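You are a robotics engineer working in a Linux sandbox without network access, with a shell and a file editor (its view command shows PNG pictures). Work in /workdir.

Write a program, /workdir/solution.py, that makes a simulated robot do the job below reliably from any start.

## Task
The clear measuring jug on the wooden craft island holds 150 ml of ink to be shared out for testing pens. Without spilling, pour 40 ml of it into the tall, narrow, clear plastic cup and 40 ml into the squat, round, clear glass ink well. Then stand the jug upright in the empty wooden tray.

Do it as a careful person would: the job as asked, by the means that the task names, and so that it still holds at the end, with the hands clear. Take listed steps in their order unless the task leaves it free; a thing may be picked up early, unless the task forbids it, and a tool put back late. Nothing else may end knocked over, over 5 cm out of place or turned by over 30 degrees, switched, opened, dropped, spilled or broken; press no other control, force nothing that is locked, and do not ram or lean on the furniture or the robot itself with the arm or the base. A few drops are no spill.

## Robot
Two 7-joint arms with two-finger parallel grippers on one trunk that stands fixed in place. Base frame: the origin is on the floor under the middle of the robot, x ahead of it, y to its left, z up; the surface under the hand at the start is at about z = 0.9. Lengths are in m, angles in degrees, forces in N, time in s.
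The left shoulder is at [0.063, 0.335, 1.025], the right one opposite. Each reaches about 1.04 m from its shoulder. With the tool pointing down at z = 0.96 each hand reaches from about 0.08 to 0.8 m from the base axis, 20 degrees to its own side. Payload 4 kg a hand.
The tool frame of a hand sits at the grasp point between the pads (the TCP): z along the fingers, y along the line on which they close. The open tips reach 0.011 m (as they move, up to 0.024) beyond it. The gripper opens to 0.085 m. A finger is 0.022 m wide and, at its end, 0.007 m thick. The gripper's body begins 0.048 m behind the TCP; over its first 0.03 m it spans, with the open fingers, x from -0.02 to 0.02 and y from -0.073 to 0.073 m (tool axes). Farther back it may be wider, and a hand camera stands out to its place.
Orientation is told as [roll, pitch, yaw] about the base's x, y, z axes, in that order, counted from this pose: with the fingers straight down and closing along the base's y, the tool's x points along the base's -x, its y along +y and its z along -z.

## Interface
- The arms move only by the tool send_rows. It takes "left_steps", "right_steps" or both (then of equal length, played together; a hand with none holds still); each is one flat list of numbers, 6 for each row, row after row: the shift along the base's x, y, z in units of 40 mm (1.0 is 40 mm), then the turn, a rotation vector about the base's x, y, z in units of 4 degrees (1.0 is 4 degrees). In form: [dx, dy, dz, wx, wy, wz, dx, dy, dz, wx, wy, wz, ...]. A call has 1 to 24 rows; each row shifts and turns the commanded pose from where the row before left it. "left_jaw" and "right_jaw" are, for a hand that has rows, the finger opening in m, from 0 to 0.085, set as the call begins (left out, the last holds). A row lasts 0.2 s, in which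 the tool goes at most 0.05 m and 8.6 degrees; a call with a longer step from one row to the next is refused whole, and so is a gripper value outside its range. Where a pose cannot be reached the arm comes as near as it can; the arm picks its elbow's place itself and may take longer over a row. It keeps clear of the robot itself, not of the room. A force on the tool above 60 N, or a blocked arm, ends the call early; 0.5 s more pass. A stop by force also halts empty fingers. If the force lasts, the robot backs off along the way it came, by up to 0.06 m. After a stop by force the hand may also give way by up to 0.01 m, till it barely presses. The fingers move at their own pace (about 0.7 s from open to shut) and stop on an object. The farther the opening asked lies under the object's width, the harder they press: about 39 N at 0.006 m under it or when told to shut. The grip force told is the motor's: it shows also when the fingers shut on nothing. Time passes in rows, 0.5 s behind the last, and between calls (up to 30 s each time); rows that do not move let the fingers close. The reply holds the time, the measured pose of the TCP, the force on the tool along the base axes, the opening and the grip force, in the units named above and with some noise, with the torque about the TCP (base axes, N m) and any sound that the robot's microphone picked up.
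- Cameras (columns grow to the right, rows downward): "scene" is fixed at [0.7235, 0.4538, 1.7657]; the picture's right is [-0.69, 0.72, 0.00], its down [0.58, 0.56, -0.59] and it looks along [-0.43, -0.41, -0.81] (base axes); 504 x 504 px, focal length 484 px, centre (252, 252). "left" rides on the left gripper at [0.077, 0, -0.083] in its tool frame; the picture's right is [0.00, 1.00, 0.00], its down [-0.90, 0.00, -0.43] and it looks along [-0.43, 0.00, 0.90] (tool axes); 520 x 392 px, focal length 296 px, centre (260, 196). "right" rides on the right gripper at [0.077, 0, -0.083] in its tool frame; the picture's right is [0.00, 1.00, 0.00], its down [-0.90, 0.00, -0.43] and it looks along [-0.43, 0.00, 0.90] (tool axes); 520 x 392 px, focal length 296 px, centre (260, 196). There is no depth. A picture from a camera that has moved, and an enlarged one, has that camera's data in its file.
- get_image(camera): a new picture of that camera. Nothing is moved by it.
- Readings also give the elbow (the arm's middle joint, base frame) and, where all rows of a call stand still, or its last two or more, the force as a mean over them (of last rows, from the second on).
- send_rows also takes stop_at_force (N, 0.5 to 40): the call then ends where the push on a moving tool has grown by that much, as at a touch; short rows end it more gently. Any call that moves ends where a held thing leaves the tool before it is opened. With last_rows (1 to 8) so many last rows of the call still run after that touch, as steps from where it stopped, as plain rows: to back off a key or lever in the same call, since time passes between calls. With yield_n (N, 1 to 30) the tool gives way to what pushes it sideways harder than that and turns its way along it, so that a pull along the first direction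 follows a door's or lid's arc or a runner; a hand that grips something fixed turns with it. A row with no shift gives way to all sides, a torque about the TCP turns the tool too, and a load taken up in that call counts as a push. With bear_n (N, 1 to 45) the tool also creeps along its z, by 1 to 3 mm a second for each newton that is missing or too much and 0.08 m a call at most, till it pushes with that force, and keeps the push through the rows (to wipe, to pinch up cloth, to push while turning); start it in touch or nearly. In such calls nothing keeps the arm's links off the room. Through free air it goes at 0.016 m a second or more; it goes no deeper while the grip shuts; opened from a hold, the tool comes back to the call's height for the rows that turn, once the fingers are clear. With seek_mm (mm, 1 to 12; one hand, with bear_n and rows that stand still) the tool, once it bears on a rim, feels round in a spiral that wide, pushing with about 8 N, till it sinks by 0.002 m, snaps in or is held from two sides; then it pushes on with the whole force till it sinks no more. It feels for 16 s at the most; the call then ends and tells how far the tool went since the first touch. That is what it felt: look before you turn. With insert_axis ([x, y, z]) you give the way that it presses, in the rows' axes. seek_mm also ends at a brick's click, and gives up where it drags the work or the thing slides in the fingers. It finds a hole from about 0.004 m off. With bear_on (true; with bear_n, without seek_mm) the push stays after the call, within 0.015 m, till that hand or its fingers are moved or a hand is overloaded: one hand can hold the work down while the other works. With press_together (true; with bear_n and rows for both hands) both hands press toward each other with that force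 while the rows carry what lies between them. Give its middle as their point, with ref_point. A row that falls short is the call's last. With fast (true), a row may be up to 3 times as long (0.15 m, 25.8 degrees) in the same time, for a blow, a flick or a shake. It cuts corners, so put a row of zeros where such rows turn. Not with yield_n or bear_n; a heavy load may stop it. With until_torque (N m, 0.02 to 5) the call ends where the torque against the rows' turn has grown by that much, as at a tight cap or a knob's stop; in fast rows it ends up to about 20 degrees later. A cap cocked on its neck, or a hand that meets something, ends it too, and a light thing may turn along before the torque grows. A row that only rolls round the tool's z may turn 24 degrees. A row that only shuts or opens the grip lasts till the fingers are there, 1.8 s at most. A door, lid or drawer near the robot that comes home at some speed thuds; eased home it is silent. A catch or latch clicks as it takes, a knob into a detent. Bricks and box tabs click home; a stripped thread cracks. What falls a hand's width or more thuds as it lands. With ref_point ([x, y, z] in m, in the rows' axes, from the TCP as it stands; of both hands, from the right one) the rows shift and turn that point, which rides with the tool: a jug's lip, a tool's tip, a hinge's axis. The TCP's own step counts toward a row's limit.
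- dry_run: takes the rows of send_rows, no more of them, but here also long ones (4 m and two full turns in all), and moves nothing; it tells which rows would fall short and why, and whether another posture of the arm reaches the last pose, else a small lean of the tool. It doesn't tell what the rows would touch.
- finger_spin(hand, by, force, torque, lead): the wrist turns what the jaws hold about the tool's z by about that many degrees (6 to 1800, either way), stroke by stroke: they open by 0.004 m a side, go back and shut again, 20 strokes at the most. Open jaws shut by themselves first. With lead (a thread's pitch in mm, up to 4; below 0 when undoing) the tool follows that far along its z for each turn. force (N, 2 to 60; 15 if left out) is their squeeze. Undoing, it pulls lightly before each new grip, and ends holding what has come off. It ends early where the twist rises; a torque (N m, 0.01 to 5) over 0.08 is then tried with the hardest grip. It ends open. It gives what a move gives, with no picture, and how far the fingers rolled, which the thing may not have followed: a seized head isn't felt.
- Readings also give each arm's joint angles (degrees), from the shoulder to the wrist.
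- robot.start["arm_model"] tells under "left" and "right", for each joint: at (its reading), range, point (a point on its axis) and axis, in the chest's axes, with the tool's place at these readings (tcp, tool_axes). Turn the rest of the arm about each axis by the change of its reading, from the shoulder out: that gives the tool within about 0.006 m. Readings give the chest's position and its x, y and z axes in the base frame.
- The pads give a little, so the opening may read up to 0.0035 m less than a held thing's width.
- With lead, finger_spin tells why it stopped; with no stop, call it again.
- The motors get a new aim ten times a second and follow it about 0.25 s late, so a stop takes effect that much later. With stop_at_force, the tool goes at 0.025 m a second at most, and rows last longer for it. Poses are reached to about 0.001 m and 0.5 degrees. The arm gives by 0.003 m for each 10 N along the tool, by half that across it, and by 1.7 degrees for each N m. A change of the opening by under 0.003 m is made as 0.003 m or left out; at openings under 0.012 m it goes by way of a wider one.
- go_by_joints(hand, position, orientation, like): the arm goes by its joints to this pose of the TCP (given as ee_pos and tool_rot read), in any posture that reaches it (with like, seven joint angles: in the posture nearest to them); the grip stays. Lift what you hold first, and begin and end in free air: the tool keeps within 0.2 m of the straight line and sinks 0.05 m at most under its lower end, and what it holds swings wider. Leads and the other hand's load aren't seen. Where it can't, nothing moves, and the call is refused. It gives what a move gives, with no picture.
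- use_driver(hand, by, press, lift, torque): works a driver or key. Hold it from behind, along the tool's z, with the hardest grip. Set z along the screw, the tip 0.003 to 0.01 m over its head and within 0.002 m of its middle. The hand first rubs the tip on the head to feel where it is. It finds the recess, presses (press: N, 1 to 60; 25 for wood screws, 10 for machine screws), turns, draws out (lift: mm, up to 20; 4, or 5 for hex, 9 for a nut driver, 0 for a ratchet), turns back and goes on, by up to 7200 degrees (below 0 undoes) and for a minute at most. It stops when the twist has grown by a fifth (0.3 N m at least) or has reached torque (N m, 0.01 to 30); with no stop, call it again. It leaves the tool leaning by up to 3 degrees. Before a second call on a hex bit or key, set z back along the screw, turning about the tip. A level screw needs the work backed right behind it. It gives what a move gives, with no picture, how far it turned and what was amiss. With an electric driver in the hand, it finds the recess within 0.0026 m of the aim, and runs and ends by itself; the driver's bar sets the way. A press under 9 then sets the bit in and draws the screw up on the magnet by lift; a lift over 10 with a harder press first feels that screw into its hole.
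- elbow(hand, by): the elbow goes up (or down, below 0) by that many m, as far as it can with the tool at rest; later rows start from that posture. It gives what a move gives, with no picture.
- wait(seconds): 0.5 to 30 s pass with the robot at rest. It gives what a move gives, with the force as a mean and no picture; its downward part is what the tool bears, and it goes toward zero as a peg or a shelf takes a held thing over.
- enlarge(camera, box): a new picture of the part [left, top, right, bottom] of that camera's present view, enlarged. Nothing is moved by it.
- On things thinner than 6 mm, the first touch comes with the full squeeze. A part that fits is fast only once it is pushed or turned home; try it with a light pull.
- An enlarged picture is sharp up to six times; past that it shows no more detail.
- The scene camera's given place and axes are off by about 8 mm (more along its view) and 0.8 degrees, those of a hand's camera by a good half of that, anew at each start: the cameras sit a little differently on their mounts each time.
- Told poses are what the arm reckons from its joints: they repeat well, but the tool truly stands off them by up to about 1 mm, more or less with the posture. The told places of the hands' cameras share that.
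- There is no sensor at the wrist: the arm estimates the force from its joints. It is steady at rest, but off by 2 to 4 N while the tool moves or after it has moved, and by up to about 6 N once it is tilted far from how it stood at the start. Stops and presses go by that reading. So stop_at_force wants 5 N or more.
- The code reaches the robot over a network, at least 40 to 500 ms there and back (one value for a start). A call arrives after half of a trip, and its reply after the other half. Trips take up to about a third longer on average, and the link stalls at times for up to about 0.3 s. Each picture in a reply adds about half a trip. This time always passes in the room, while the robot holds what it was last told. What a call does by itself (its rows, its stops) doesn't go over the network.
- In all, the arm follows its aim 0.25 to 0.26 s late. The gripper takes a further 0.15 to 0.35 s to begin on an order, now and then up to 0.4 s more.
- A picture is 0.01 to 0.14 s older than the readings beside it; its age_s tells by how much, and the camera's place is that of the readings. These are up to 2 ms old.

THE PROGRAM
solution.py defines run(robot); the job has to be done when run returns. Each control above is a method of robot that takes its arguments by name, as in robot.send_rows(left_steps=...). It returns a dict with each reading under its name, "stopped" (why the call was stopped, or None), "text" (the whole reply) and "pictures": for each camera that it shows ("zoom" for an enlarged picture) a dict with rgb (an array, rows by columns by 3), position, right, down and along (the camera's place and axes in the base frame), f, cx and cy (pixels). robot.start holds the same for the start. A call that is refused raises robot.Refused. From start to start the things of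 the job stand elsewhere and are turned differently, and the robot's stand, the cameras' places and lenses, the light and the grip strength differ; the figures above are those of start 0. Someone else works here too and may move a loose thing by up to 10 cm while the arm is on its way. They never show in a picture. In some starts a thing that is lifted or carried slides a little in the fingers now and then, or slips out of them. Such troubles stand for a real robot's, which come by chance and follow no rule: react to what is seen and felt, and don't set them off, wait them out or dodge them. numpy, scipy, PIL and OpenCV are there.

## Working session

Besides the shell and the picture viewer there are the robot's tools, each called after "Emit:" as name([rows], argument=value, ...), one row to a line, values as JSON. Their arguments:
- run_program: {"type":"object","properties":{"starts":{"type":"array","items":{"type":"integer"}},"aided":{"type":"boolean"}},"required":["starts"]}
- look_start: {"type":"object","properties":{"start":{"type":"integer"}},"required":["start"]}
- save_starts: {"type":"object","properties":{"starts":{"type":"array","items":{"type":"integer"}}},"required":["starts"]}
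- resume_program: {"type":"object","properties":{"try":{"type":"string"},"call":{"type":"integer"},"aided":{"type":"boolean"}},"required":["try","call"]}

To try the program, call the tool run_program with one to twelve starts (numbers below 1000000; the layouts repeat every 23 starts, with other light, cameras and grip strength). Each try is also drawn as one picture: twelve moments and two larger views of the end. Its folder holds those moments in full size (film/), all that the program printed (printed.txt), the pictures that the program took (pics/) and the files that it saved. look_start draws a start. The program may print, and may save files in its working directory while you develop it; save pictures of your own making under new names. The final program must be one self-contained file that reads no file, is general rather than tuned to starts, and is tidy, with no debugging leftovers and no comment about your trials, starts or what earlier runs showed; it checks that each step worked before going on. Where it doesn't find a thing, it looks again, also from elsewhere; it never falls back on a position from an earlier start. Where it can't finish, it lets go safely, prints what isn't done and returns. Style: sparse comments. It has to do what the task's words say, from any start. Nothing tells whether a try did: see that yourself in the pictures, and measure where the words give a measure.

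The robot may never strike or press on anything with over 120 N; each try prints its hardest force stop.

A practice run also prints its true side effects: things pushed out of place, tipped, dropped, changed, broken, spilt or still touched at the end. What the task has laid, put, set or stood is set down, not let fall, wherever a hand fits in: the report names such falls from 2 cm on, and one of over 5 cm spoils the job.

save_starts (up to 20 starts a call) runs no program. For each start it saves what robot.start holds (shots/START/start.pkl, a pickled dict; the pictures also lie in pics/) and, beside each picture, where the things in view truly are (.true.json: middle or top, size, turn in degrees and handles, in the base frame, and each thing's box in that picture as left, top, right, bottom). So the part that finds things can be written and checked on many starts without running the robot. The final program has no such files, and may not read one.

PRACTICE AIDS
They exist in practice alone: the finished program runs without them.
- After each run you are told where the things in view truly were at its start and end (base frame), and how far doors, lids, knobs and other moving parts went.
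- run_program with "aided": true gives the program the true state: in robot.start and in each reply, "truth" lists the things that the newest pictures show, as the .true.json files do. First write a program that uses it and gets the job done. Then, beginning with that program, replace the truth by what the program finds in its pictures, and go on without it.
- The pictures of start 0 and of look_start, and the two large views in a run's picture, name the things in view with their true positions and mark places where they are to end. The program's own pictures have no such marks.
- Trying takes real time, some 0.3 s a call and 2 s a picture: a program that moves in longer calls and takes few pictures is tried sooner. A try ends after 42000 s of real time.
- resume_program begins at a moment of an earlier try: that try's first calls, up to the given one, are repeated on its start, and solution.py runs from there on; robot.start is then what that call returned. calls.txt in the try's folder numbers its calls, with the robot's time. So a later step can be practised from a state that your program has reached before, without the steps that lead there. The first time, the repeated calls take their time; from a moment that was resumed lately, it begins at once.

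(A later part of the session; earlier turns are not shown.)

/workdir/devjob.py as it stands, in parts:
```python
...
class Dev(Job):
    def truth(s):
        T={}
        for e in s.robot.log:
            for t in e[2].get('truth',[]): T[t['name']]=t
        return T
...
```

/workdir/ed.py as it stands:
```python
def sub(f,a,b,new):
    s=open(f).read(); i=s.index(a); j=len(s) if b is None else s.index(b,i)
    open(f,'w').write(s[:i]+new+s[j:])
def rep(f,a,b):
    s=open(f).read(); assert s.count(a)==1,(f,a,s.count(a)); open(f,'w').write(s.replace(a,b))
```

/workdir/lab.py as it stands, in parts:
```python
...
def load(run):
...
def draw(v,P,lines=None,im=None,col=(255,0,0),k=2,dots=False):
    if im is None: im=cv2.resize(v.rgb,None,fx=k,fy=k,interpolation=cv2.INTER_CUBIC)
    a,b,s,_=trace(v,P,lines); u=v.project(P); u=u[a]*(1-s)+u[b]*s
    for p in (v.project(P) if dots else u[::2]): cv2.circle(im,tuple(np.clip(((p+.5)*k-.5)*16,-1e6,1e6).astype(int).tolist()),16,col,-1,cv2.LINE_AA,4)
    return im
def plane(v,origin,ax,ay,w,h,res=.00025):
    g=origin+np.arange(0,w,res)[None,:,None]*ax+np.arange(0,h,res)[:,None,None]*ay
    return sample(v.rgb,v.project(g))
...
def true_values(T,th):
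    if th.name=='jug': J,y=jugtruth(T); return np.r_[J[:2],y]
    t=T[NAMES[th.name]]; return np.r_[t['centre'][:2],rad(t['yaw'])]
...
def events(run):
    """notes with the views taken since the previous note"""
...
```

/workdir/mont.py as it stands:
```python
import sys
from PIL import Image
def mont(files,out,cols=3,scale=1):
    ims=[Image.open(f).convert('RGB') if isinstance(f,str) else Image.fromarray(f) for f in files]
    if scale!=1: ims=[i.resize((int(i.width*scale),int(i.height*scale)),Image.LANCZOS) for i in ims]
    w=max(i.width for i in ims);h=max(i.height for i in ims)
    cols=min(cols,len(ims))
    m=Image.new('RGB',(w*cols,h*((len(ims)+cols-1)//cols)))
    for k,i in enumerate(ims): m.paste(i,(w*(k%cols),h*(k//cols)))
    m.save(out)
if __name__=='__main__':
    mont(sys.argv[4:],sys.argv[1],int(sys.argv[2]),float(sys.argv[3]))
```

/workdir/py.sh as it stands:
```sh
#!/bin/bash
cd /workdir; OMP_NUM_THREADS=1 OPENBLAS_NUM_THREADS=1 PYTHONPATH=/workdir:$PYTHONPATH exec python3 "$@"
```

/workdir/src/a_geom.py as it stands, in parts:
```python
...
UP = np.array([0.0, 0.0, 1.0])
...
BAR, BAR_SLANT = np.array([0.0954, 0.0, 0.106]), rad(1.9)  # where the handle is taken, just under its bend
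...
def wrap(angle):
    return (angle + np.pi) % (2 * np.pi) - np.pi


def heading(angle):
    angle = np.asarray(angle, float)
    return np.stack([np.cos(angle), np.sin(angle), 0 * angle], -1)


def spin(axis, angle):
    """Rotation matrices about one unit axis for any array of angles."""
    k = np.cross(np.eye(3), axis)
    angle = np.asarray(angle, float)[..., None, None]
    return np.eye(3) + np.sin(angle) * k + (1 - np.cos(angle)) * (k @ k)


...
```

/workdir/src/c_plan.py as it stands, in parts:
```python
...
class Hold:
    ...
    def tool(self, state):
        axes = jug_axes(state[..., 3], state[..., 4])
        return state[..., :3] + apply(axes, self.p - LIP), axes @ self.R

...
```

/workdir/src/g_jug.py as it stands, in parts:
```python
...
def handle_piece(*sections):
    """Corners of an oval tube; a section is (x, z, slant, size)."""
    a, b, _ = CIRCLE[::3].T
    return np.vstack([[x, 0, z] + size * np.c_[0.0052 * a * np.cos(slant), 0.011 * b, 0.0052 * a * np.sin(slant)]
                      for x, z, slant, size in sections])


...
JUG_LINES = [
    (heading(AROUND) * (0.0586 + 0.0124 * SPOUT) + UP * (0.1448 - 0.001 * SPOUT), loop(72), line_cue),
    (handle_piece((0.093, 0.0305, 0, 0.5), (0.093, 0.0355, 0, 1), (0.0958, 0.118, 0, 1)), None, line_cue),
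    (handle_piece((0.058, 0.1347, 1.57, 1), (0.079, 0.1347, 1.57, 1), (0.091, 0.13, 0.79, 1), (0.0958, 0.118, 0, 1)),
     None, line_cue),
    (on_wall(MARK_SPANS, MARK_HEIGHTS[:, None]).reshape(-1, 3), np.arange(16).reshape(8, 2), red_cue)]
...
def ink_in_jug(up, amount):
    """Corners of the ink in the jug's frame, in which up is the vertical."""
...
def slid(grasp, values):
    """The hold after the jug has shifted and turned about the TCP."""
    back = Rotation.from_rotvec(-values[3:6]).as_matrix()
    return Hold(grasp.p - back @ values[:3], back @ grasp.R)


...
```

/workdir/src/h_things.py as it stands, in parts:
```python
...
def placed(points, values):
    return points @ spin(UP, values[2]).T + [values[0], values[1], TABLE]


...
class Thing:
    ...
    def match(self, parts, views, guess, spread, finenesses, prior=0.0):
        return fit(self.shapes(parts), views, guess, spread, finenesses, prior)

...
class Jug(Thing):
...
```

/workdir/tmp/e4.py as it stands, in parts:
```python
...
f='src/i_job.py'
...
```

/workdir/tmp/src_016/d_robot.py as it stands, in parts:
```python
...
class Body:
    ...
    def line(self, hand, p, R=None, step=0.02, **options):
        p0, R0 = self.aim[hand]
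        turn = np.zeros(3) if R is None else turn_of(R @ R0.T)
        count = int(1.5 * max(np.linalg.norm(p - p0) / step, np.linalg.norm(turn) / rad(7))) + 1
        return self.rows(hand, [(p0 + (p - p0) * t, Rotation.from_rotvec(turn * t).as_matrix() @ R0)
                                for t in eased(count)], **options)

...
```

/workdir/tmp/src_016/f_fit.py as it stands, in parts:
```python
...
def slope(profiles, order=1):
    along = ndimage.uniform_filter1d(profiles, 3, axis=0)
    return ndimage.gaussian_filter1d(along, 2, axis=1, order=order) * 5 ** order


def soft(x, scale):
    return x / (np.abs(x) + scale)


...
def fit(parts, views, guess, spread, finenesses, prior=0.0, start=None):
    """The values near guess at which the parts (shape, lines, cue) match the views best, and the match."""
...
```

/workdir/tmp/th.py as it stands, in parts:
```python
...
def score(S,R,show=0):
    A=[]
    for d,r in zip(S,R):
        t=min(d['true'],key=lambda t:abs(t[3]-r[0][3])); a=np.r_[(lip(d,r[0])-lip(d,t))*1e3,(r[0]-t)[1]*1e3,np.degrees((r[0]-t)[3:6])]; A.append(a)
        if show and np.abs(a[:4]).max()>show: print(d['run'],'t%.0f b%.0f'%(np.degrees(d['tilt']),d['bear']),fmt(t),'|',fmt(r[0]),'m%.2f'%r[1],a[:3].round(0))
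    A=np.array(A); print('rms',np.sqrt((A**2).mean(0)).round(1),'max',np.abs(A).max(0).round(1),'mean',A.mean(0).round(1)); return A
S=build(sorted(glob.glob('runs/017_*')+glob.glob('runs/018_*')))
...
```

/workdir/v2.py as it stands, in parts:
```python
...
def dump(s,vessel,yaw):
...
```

```bash
cd /workdir && cat > tmp/u1.py <<'E'
import sys; sys.path.insert(0,'tmp')
from th import *
def full(v): return np.r_[0,v[0],v[1],v[2],0,v[3]]
def dark_cue(profiles): return soft(slope(profiles.mean(-1),2),.15)
def mk(views,grasp,tool,opt):
    def shape(corners):
        def posed(values):
            hold = slid(grasp, full(values))
            axes = tool[1] @ hold.R.T
            inside = ink_in_jug(axes[2], values[4])[corners] if isinstance(corners, slice) else corners
            return tool[0] + (inside - hold.p) @ axes.T
        return posed
    rim, bar, yoke, marks = [(shape(corners), lines, cue) for corners, lines, cue in JUG_LINES]
    rim=(shape(JUG_LINES[0][0]*[1.008,1.008,1]+.0004*UP),*rim[1:])
    top,body=(shape(slice(32)), None, ink_cue), (shape(slice(64)), None, ink_cue)
    arm=shape(handle_piece((0.060, 0.1336, 1.57, 1.02), (0.080, 0.1336, 1.57, 1.02)))
    if opt==1: return [rim, rim, (arm,None,line_cue,views[:1]),(arm,None,dark_cue,views[:1]), marks,marks, top, body,body]
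    if opt==2: return [rim, rim, (arm,None,dark_cue,views[:1]), marks, top, body]
    if opt==3: return [rim, rim,rim, (arm,None,line_cue),(arm,None,dark_cue), marks, top, body]
def one(a):
    k,opt=a; d=S[k]; views=d['views']; parts=mk(views,d['g'],d['tool'],opt)
    guess=np.r_[0,.001,0,0,d['V']]; spread=np.array([.005,.001,.08,.03,6])
    t=time.process_time()
    found=[fit(parts,views,guess,spread,(.004,.002,.001),.002,np.r_[y,.001,r,tw,d['V']]) for y in(-.004,.008) for r,tw in ((-.1,-.035),(.1,.045))]
    v=max(found,key=lambda f:f[1])[0]
    v,m=fit(parts,views,v,spread*.3,(.001,.0006),.001)
    return full(v),m,time.process_time()-t
if __name__=='__main__':
  for opt in eval(sys.argv[1]):
    with mp.Pool(2) as p: R=p.map(one,[(k,opt) for k in range(len(S))])
    print(opt,np.mean([r[2] for r in R]),np.mean([r[1] for r in R])); score(S,R,float(sys.argv[2]))
    pickle.dump(R,open('tmp/R.pkl','wb'))
E
time ./py.sh tmp/u1.py "[1,2,3]" 5.5
```

```text
1 1.1134107121388888 0.21804946986078597
017289 t49 b-89 [0.1 2.3 1.6] [ 4.2 -0.7  2.7] | [ 0.  -0.2  2.5] [ 4.7  0.  -0.4] m0.20 [-0.  6.  3.]
017289 t49 b-89 [0.2 2.9 1.2] [ 3.8 -0.2  2.7] | [ 0. -2.  2.] [ 4.6  0.  -2.1] m0.19 [-1.  8.  2.]
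017289 t49 b-89 [0.1 3.6 0.9] [ 3.1 -0.1  2.7] | [ 0.  -1.9  2.2] [ 4.5  0.  -2.3] m0.19 [-1.  8.  2.]
017297 t50 b84 [0.6 3.3 1.4] [1.1 0.2 2.6] | [ 0.  -3.9  1.4] [ 2.6  0.  -1.1] m0.23 [-1.  3. -0.]
017297 t49 b84 [ 0.7 -1.8  1.6] [ 7.6 -0.6  3.1] | [ 0.  -8.5  0.6] [ 7.6  0.  -1. ] m0.22 [-0.  5.  2.]
017298 t51 b86 [0.4 7.9 1.8] [-11.2  -0.9  -2.2] | [0.  1.6 2.8] [-8.7  0.  -4.8] m0.21 [1. 0. 4.]
017298 t9 b95 [ 0.2  6.7 -0.8] [-3.8 -0.9 -1.5] | [ 0.  14.  -0.7] [-12.7   0.    0.1] m0.23 [0. 8. 2.]
rms [0.7 2.6 1.4 2.5 1.6 0.6 1.5] max [1.8 8.4 3.7 7.3 8.9 1.8 5. ] mean [-0.6  0.2  0.7 -0.7  0.2  0.1 -0.4]
2 0.827253865375 0.20707600286591463
017289 t49 b-89 [0.1 2.3 1.6] [ 4.2 -0.7  2.7] | [0.  2.9 1.7] [4.2 0.  0.9] m0.19 [-0.  6.  2.]
017289 t49 b-89 [0.2 2.9 1.2] [ 3.8 -0.2  2.7] | [ 0.  -2.3  1.9] [ 4.6  0.  -2.3] m0.18 [-1.  9.  2.]
017289 t49 b-89 [0.1 3.6 0.9] [ 3.1 -0.1  2.7] | [ 0.  -2.   2.3] [ 4.1  0.  -2.2] m0.17 [-1.  8.  2.]
017297 t49 b84 [ 0.7 -1.8  1.6] [ 7.6 -0.6  3.1] | [ 0.  -9.2  0.7] [ 7.5  0.  -1.6] m0.21 [-0.  6.  2.]
017297 t8 b96 [ 0.6 -1.6  1.9] [ 5.6 -0.4  2.3] | [  0.  -10.   -0.3] [ 9.5  0.  -1. ] m0.20 [-0. -1. -0.]
017298 t50 b85 [ 0.6  2.6 -1.7] [-2.4  1.8  1.3] | [0.  1.6 2.2] [0.7 0.  2.3] m0.16 [-2. -6. -1.]
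017298 t51 b86 [0.4 7.9 1.8] [-11.2  -0.9  -2.2] | [0.  1.7 2.8] [-8.7  0.  -4.7] m0.20 [1. 0. 4.]
017298 t9 b95 [ 0.2  6.7 -0.8] [-3.8 -0.9 -1.5] | [ 0.  14.  -0.7] [-12.7   0.    0.1] m0.22 [0. 8. 2.]
017304 t50 b-86 [0.9 0.8 0.6] [ 0.2 -0.1  0.8] | [ 0.  -2.2  0. ] [-0.3  0.  -2.2] m0.17 [-1.  6. -0.]
rms [0.7 2.8 1.4 2.6 1.6 0.6 1.5] max [1.7 8.7 3.6 8.4 8.9 1.8 5. ] mean [-0.6  0.4  0.6 -0.9  0.3  0.1 -0.5]
3 1.192366247611111 0.17963229512854392
017289 t49 b-89 [0.1 2.3 1.6] [ 4.2 -0.7  2.7] | [ 0.  -1.8  1.9] [ 4.6  0.  -1.6] m0.15 [-0.  8.  3.]
017289 t49 b-89 [0.2 2.9 1.2] [ 3.8 -0.2  2.7] | [ 0.  -2.5  1.7] [ 4.4  0.  -2.7] m0.17 [-1. 10.  2.]
017289 t49 b-89 [0.1 3.6 0.9] [ 3.1 -0.1  2.7] | [ 0.  -3.1  1.8] [ 4.3  0.  -3.4] m0.16 [-1. 10.  2.]
017297 t49 b84 [0.7 2.8 0.6] [2.  0.  2.6] | [ 0. -5.  1.] [ 2.4  0.  -1.9] m0.17 [-0.  5.  1.]
017297 t50 b84 [0.6 3.3 1.4] [1.1 0.2 2.6] | [ 0.  -4.1  1.4] [ 2.4  0.  -1.4] m0.17 [-0.  4. -0.]
017298 t50 b85 [ 0.6  2.6 -1.7] [-2.4  1.8  1.3] | [0.  1.8 1. ] [-0.2  0.   3.1] m0.15 [-2. -7. -2.]
017298 t51 b86 [0.4 7.9 1.8] [-11.2  -0.9  -2.2] | [0.  1.7 2.6] [-8.7  0.  -4.8] m0.16 [1. 0. 3.]
017298 t9 b95 [ 0.2  6.7 -0.8] [-3.8 -0.9 -1.5] | [ 0.  -6.1  1.2] [-2.9  0.  -2.2] m0.14 [  0. -11.   5.]
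017304 t50 b-86 [0.9 0.8 0.6] [ 0.2 -0.1  0.8] | [ 0.  -2.4 -0. ] [-0.3  0.  -2.4] m0.16 [-1.  6. -0.]
017304 t50 b-86 [0.5 0.8 0.4] [0.4 0.  0.7] | [ 0.  -0.8  0.1] [ 0.5  0.  -1.7] m0.19 [-1.  6. -0.]
017304 t50 b-86 [0.6 1.3 0.1] [-0.4  0.   0.8] | [ 0.  -2.1 -0. ] [ 0.2  0.  -2.4] m0.18 [-1.  6. -0.]
rms [0.7 3.4 1.4 3.  1.1 0.6 1.8] max [ 1.8 11.   4.7 12.7  3.8  1.8  6.1] mean [-0.6  0.8  0.4 -1.3  0.1  0.1 -0.7]
real	1m56.234s
user	3m46.450s
sys	0m0.479s
```

```bash
cd /workdir
cat > tmp/u4.py <<'E'
from lab import *
L=pickle.load(open('runs/017_start304/log.pkl','rb'))
i=[k for k,e in enumerate(L) if e[0]=='note:touch'][0]
for tag,k,r in L[i-4:]:
    T={t['name']:t for t in r.get('truth',[])}
    s=' '.join('%s%s y%d t%d'%(n[-4:],T[n]['centre'],T[n]['yaw'],T[n]['tilt']) for n in('measuring jug','finished work tray') if n in T)
    if 'left_ee_pos' in r: print(tag[:9],'%.0f'%r['time_s'],k.get('hand',''),k.get('left_jaw',''),np.round(r['left_ee_pos'],3),np.round(r['left_tool_rot']),np.round(r['left_ft_force']),r['left_grip_width'],(r['stopped'] or '')[:30],s)
    else: print(tag[:9],s)
E
./py.sh tmp/u4.py | cut -c1-230 | head -32
```

```text
enlarge:  jug[0.499, -0.192, 1.024] y4 t3 tray[0.544, -0.215, 0.917] y-175 t0
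note:hold 
send_rows 180   [ 0.58  -0.18   1.018] [ 143.   86. -124.] [-3. -1. -2.] 0.01   jug[0.5, -0.191, 0.986] y4 t3 tray[0.544, -0.215, 0.917] y-175 t0
send_rows 182   [ 0.581 -0.18   1.015] [ 139.   86. -127.] [-2. -2. -0.] 0.01 stopped in row 8 (left hand):   jug[0.5, -0.191, 0.982] y4 t3 tray[0.544, -0.215, 0.917] y-175 t0
note:touc 
send_rows 184  0.028 [ 0.581 -0.18   1.015] [ 139.   86. -128.] [-2. -1. -0.] 0.028   jug[0.501, -0.195, 0.98] y8 t0 tray[0.544, -0.215, 0.917] y-175 t0
send_rows 186   [ 0.577 -0.114  1.012] [ 139.   86. -128.] [-2. -2. -1.] 0.028   jug[0.501, -0.195, 0.98] y8 t0 tray[0.544, -0.215, 0.917] y-175 t0
send_rows 188  0.085 [ 0.577 -0.115  1.012] [ 139.   86. -128.] [-2. -2. -0.] 0.0852   jug[0.501, -0.195, 0.98] y8 t0 tray[0.544, -0.215, 0.917] y-175 t0
get_image  jug[0.501, -0.195, 0.98] y8 t0 tray[0.544, -0.215, 0.917] y-175 t0
enlarge:  jug[0.501, -0.195, 0.98] y8 t0 tray[0.544, -0.215, 0.917] y-175 t0
note:conf 
go_by_joi 192 right  [ 0.577 -0.115  1.012] [ 139.   86. -128.] [-2. -1. -0.] 0.0852   jug[0.501, -0.195, 0.98] y8 t0 tray[0.544, -0.215, 0.917] y-175 t0
get_image  jug[0.501, -0.195, 0.98] y8 t0 tray[0.544, -0.215, 0.917] y-175 t0
go_by_joi 197 left  [ 0.643 -0.076  0.952] [-25. -18. -46.] [-1. -0. -2.] 0.0852   jug[0.568, -0.154, 0.98] y-3 t0 tray[0.615, -0.179, 0.917] y169 t0
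go_by_joi 199 left  [ 0.487 -0.065  1.153] [  0. -10. -90.] [-1. -0. -1.] 0.0852   jug[0.561, -0.157, 0.98] y23 t0 tray[0.614, -0.179, 0.917] y169 t0
get_image  jug[0.561, -0.157, 0.98] y23 t0 tray[0.614, -0.179, 0.917] y169 t0
go_by_joi 206 right  [ 0.487 -0.065  1.153] [  0. -10. -90.] [-1.  0. -2.] 0.0852   jug[0.561, -0.157, 0.98] y23 t0 tray[0.614, -0.179, 0.917] y169 t0
get_image  jug[0.561, -0.157, 0.98] y23 t0 tray[0.614, -0.179, 0.917] y169 t0
note:sear 
go_by_joi 211 right  [ 0.487 -0.065  1.153] [  0. -10. -90.] [-2. -0. -1.] 0.0852   jug[0.561, -0.157, 0.98] y23 t0 tray[0.614, -0.179, 0.917] y169 t0
get_image  jug[0.561, -0.157, 0.98] y23 t0 tray[0.614, -0.179, 0.917] y169 t0
go_by_joi 213 left  [ 0.423 -0.056  1.186] [  0. -10. -65.] [-1. -0. -2.] 0.0852   jug[0.561, -0.157, 0.98] y23 t0 tray[0.614, -0.179, 0.917] y169 t0
get_image  jug[0.561, -0.157, 0.98] y23 t0 tray[0.614, -0.179, 0.917] y169 t0
go_by_joi 218 right  [ 0.423 -0.056  1.186] [  0. -10. -65.] [-1.  0. -1.] 0.0852   jug[0.561, -0.157, 0.98] y23 t0 tray[0.614, -0.179, 0.917] y169 t0
get_image  jug[0.561, -0.157, 0.98] y23 t0 tray[0.614, -0.179, 0.917] y169 t0
note:sear 
go_by_joi 226 right  [ 0.423 -0.056  1.186] [  0. -10. -65.] [-1.  0. -2.] 0.0852   jug[0.561, -0.157, 0.98] y23 t0 tray[0.614, -0.179, 0.917] y169 t0
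get_image  jug[0.561, -0.157, 0.98] y23 t0 tray[0.614, -0.179, 0.917] y169 t0
enlarge:  jug[0.561, -0.157, 0.98] y23 t0 tray[0.614, -0.179, 0.917] y169 t0
go_by_joi 231 left  [ 0.522 -0.022  1.226] [  26.    1. -134.] [-2. -0. -2.] 0.0852   jug[0.561, -0.157, 0.98] y23 t0 tray[0.614, -0.179, 0.917] y169 t0
get_image  jug[0.561, -0.157, 0.98] y23 t0 tray[0.614, -0.179, 0.917] y169 t0
enlarge:  jug[0.561, -0.157, 0.98] y23 t0 tray[0.614, -0.179, 0.917] y169 t0
```

```bash
cd /workdir && cat > tmp/u5.py <<'E'
from lab import *
def dark_cue(profiles): return soft(slope(profiles.mean(-1),2),.15)
arm=handle_piece((0.060, 0.1336, 1.57, 1.02), (0.080, 0.1336, 1.57, 1.02))
rim,bar,yoke,marks=JUG_LINES
rng=np.random.default_rng(0); D=[]
for run in sorted(glob.glob('runs/017_*')):
    E=events(run)
    for e in E:
        if e.kind=='in': 
            v=e.views[0]; v.shut=True; v.mount=v.mount.copy(); D.append((run[-3:],[v],e.values['jug'],true_values(e.truth,Jug()),e.amount,e.truth['measuring jug']['foot_top_z'][0]-.9))
for name,P in dict(a=lambda V:[rim,rim,(bar[0],None,dark_cue),(arm,None,dark_cue),(ink_in_jug(UP,V),None,ink_cue)],
                   b=lambda V:[rim,(bar[0],None,dark_cue),(arm,None,dark_cue),(bar[0],None,line_cue),(arm,None,line_cue),marks,(ink_in_jug(UP,V),None,ink_cue)]).items():
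  print(name)
  for n,views,known,true,V,base in D:
    j=Jug(); j.base=base; x,m=j.match(P(V),views,known,[.002,.002,.025],(.0015,.0008),.003)
    def e(x): 
        d=(placed(BAR,x)-placed(BAR,true))@spin(UP,true[2]); return '(%.1f %.1f %.1f)'%(d[0]*1e3,d[1]*1e3,np.degrees(wrap(x[2]-true[2])))
    neg=[]
    for r in(.012,.02,.04,.08):
        ms=[]
        for a in range(6):
            g=known+np.r_[r*heading(known[2]+a*np.pi/3+np.pi/2)[:2],0]; y,mm=j.match(P(V),views,g,[.002,.002,.025],(.0015,.0008),.003); ms.append(mm*(np.linalg.norm(y[:2]-g[:2])<.005))
        neg.append(max(ms))
    print(n,'base%.3f'%base,e(known),e(x),'m%.2f'%m,np.round(neg,2))
E
./py.sh tmp/u5.py
```

```text
a
289 base0.000 (-0.7 -5.4 -5.7) (-0.6 -8.4 -3.7) m0.19 [0.22 0.1  0.08 0.11]
290 base0.000 (-1.2 0.5 -0.3) (-0.7 2.3 0.3) m0.18 [0.13 0.14 0.11 0.08]
293 base0.000 (-2.1 0.3 -0.8) (-1.4 0.4 -0.6) m0.24 [0.17 0.08 0.07 0.08]
294 base0.000 (-0.7 -2.3 -0.5) (-0.8 -11.9 -5.0) m0.17 [0.16 0.06 0.07 0.09]
297 base0.000 (-0.8 -3.6 -2.3) (0.8 -3.3 -2.5) m0.14 [0.1  0.1  0.09 0.09]
298 base0.000 (2.7 -0.9 0.8) (1.7 -1.2 1.4) m0.15 [0.09 0.08 0.06 0.03]
298 base0.000 (-0.7 2.9 0.8) (-1.0 0.8 0.9) m0.21 [0.13 0.06 0.07 0.1 ]
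300 base0.000 (-0.0 -1.9 -0.1) (0.3 -1.8 0.6) m0.18 [0.13 0.08 0.08 0.11]
304 base0.000 (-0.9 0.1 -0.2) (-0.4 -1.2 -0.3) m0.16 [0.08 0.11 0.07 0.12]
b
289 base0.000 (-0.7 -5.4 -5.7) (-0.4 -7.8 -4.2) m0.12 [0.13 0.07 0.07 0.1 ]
290 base0.000 (-1.2 0.5 -0.3) (-0.6 1.9 0.7) m0.15 [0.11 0.11 0.09 0.1 ]
293 base0.000 (-2.1 0.3 -0.8) (-1.4 0.4 -0.6) m0.20 [0.12 0.07 0.07 0.07]
294 base0.000 (-0.7 -2.3 -0.5) (-0.8 -11.7 -4.7) m0.11 [0.13 0.1  0.06 0.08]
297 base0.000 (-0.8 -3.6 -2.3) (0.6 -3.5 -2.4) m0.13 [0.08 0.07 0.08 0.1 ]
298 base0.000 (2.7 -0.9 0.8) (2.8 -2.3 -0.9) m0.14 [0.1  0.09 0.06 0.03]
298 base0.000 (-0.7 2.9 0.8) (-1.0 1.0 1.7) m0.17 [0.09 0.06 0.06 0.07]
300 base0.000 (-0.0 -1.9 -0.1) (0.3 -1.8 0.7) m0.18 [0.12 0.1  0.09 0.11]
304 base0.000 (-0.9 0.1 -0.2) (-0.4 -0.4 -0.1) m0.15 [0.09 0.09 0.05 0.11]
```

```bash
cd /workdir && python3 - <<'E'
from ed import *
sub('tmp/u5.py',"for name,P in",".items():","for name,P in dict(a=lambda V:[(ink_in_jug(UP,V),None,ink_cue)])")
rep('tmp/u5.py',"x,m=j.match(P(V),views,known,","known=true+[.001,-.001,0]; x,m=j.match(P(V),views,known,")
open('tmp/u5.py','a').write("""
ims=[]
for n,views,known,true,V,base in D:
    im=None
    for cc,l,_ in [rim,bar,(arm,None,0),marks,(ink_in_jug(UP,V),None,0)]: im=draw(views[0],placed(cc,true),l,im,k=1,col=(0,255,0)) if 0 else im
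    ims.append(views[0].rgb)
cv2.imwrite('tmp/a.png',np.vstack([np.hstack(ims[k:k+3]) for k in range(0,9,3)])[...,::-1])
""")
E
./py.sh tmp/u5.py
```

```text
a
289 base0.000 (0.7 -1.2 0.0) (-0.4 -4.0 -0.1) m0.33 [0.   0.06 0.04 0.06]
290 base0.000 (-0.8 1.1 0.0) (-0.5 -3.0 -0.2) m0.25 [0.   0.08 0.05 0.08]
293 base0.000 (-1.4 0.1 0.0) (-2.3 0.1 0.1) m0.24 [0.   0.06 0.03 0.1 ]
294 base0.000 (-1.4 0.3 0.0) (-2.8 -0.6 0.1) m0.36 [0.   0.08 0.07 0.02]
297 base0.000 (-1.2 0.7 0.0) (2.7 -1.1 0.1) m0.27 [0.   0.08 0.05 0.06]
298 base0.000 (0.7 1.2 0.0) (2.1 0.5 -0.1) m0.26 [0.1  0.07 0.04 0.02]
298 base0.000 (1.0 -1.0 0.0) (-0.8 -2.1 -0.0) m0.41 [0.   0.09 0.07 0.1 ]
300 base0.000 (1.1 0.9 0.0) (1.7 -1.4 -0.1) m0.23 [0.   0.05 0.03 0.11]
304 base0.000 (0.5 -1.3 0.0) (-1.9 -2.7 -0.1) m0.26 [0.   0.07 0.06 0.05]
```

View /workdir/tmp/a.png

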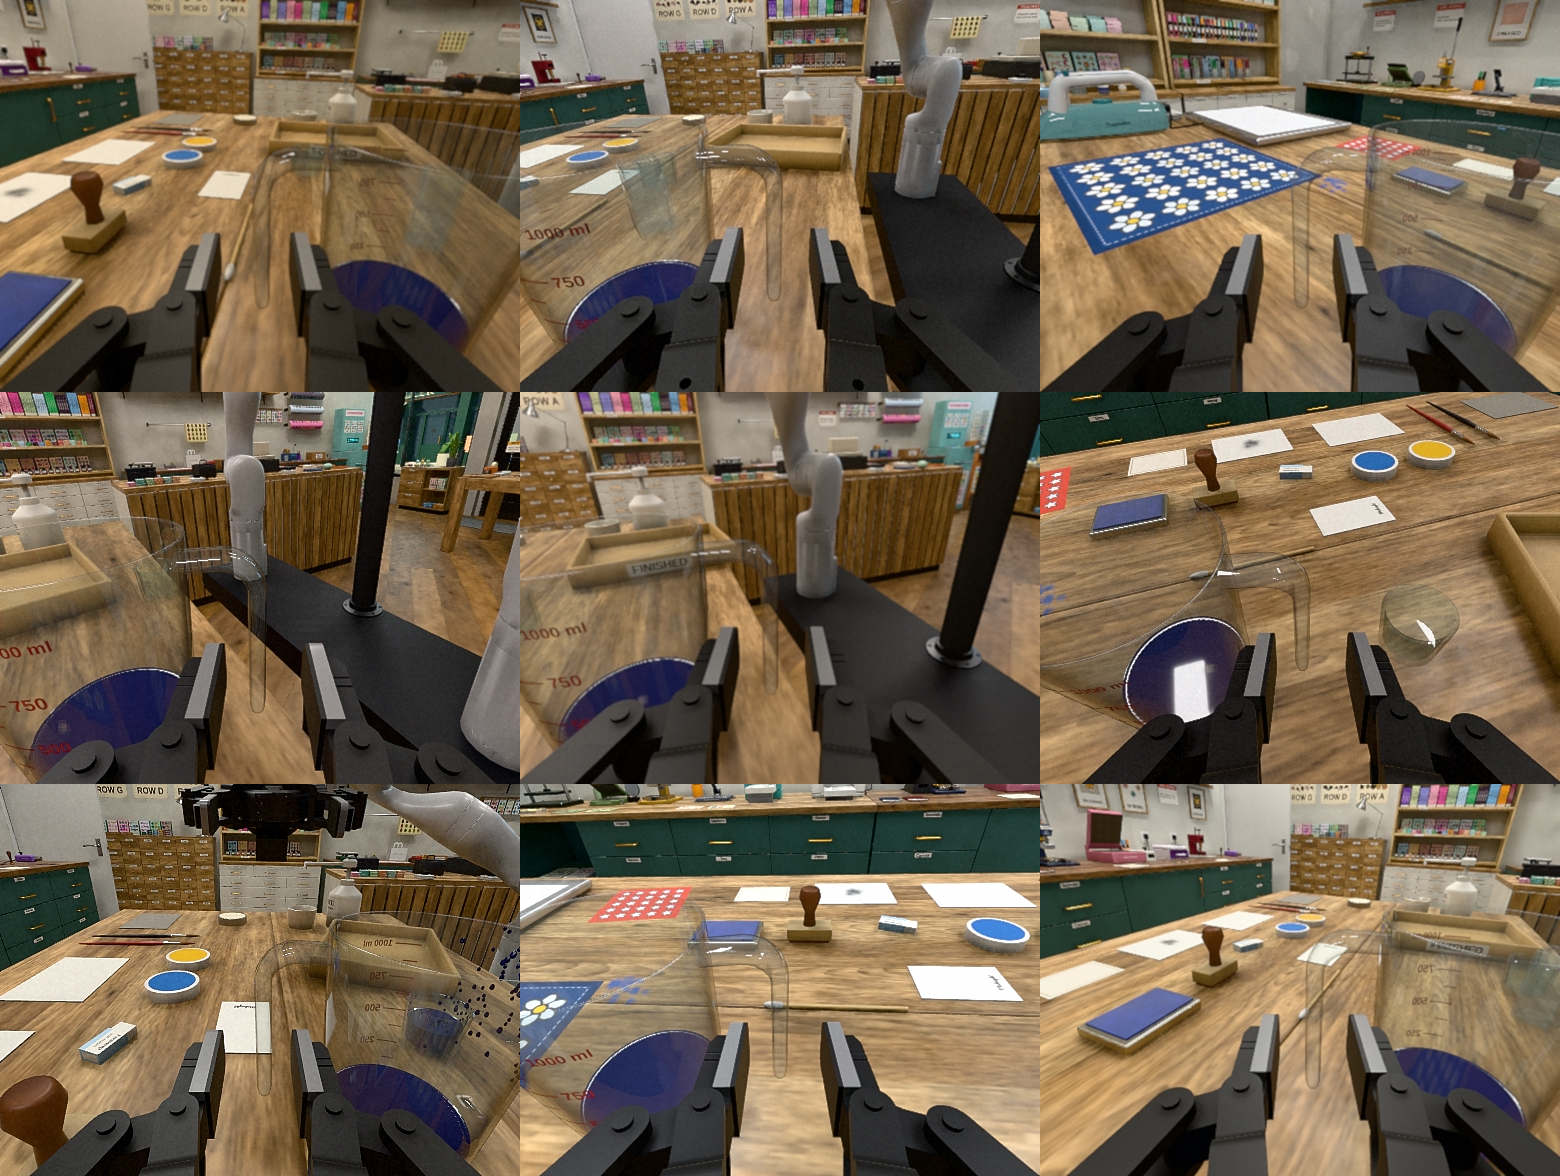

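```bash
cd /workdir && cat > tmp/u6.py <<'E'
from lab import *
ims=[]
for run in sorted(glob.glob('runs/017_*')):
    e=[e for e in events(run) if e.kind=='lifted'][0]; v=e.views[-1]; p,R=e.tool
    im=plane(v,p+R@[.011,-.02,.04],R[:,1],-R[:,2],.04,.08,.0002)
    for z in(.02,.01,0,-.01): cv2.line(im,(0,int((.04-z)/.0002)),(25,int((.04-z)/.0002)),(0,255,0) if z else (255,0,0),1)
    ims.append(im); print(run,e.truth['measuring jug']['foot_top_z'],[x.truth['measuring jug']['foot_top_z'][0] for x in events(run)[-1:]])
cv2.imwrite('tmp/a.png',np.hstack(ims)[...,::-1])
E
./py.sh tmp/u6.py
```

```text
runs/017_start289 [0.924, 1.07] [0.908]
runs/017_start290 [0.924, 1.07] [0.908]
runs/017_start293 [0.925, 1.071] [0.908]
runs/017_start294 [0.925, 1.071] [0.908]
runs/017_start297 [0.925, 1.071] [0.908]
runs/017_start298 [0.924, 1.072] [0.908]
runs/017_start300 [0.924, 1.071] [0.908]
runs/017_start304 [0.925, 1.071] [0.908]
```

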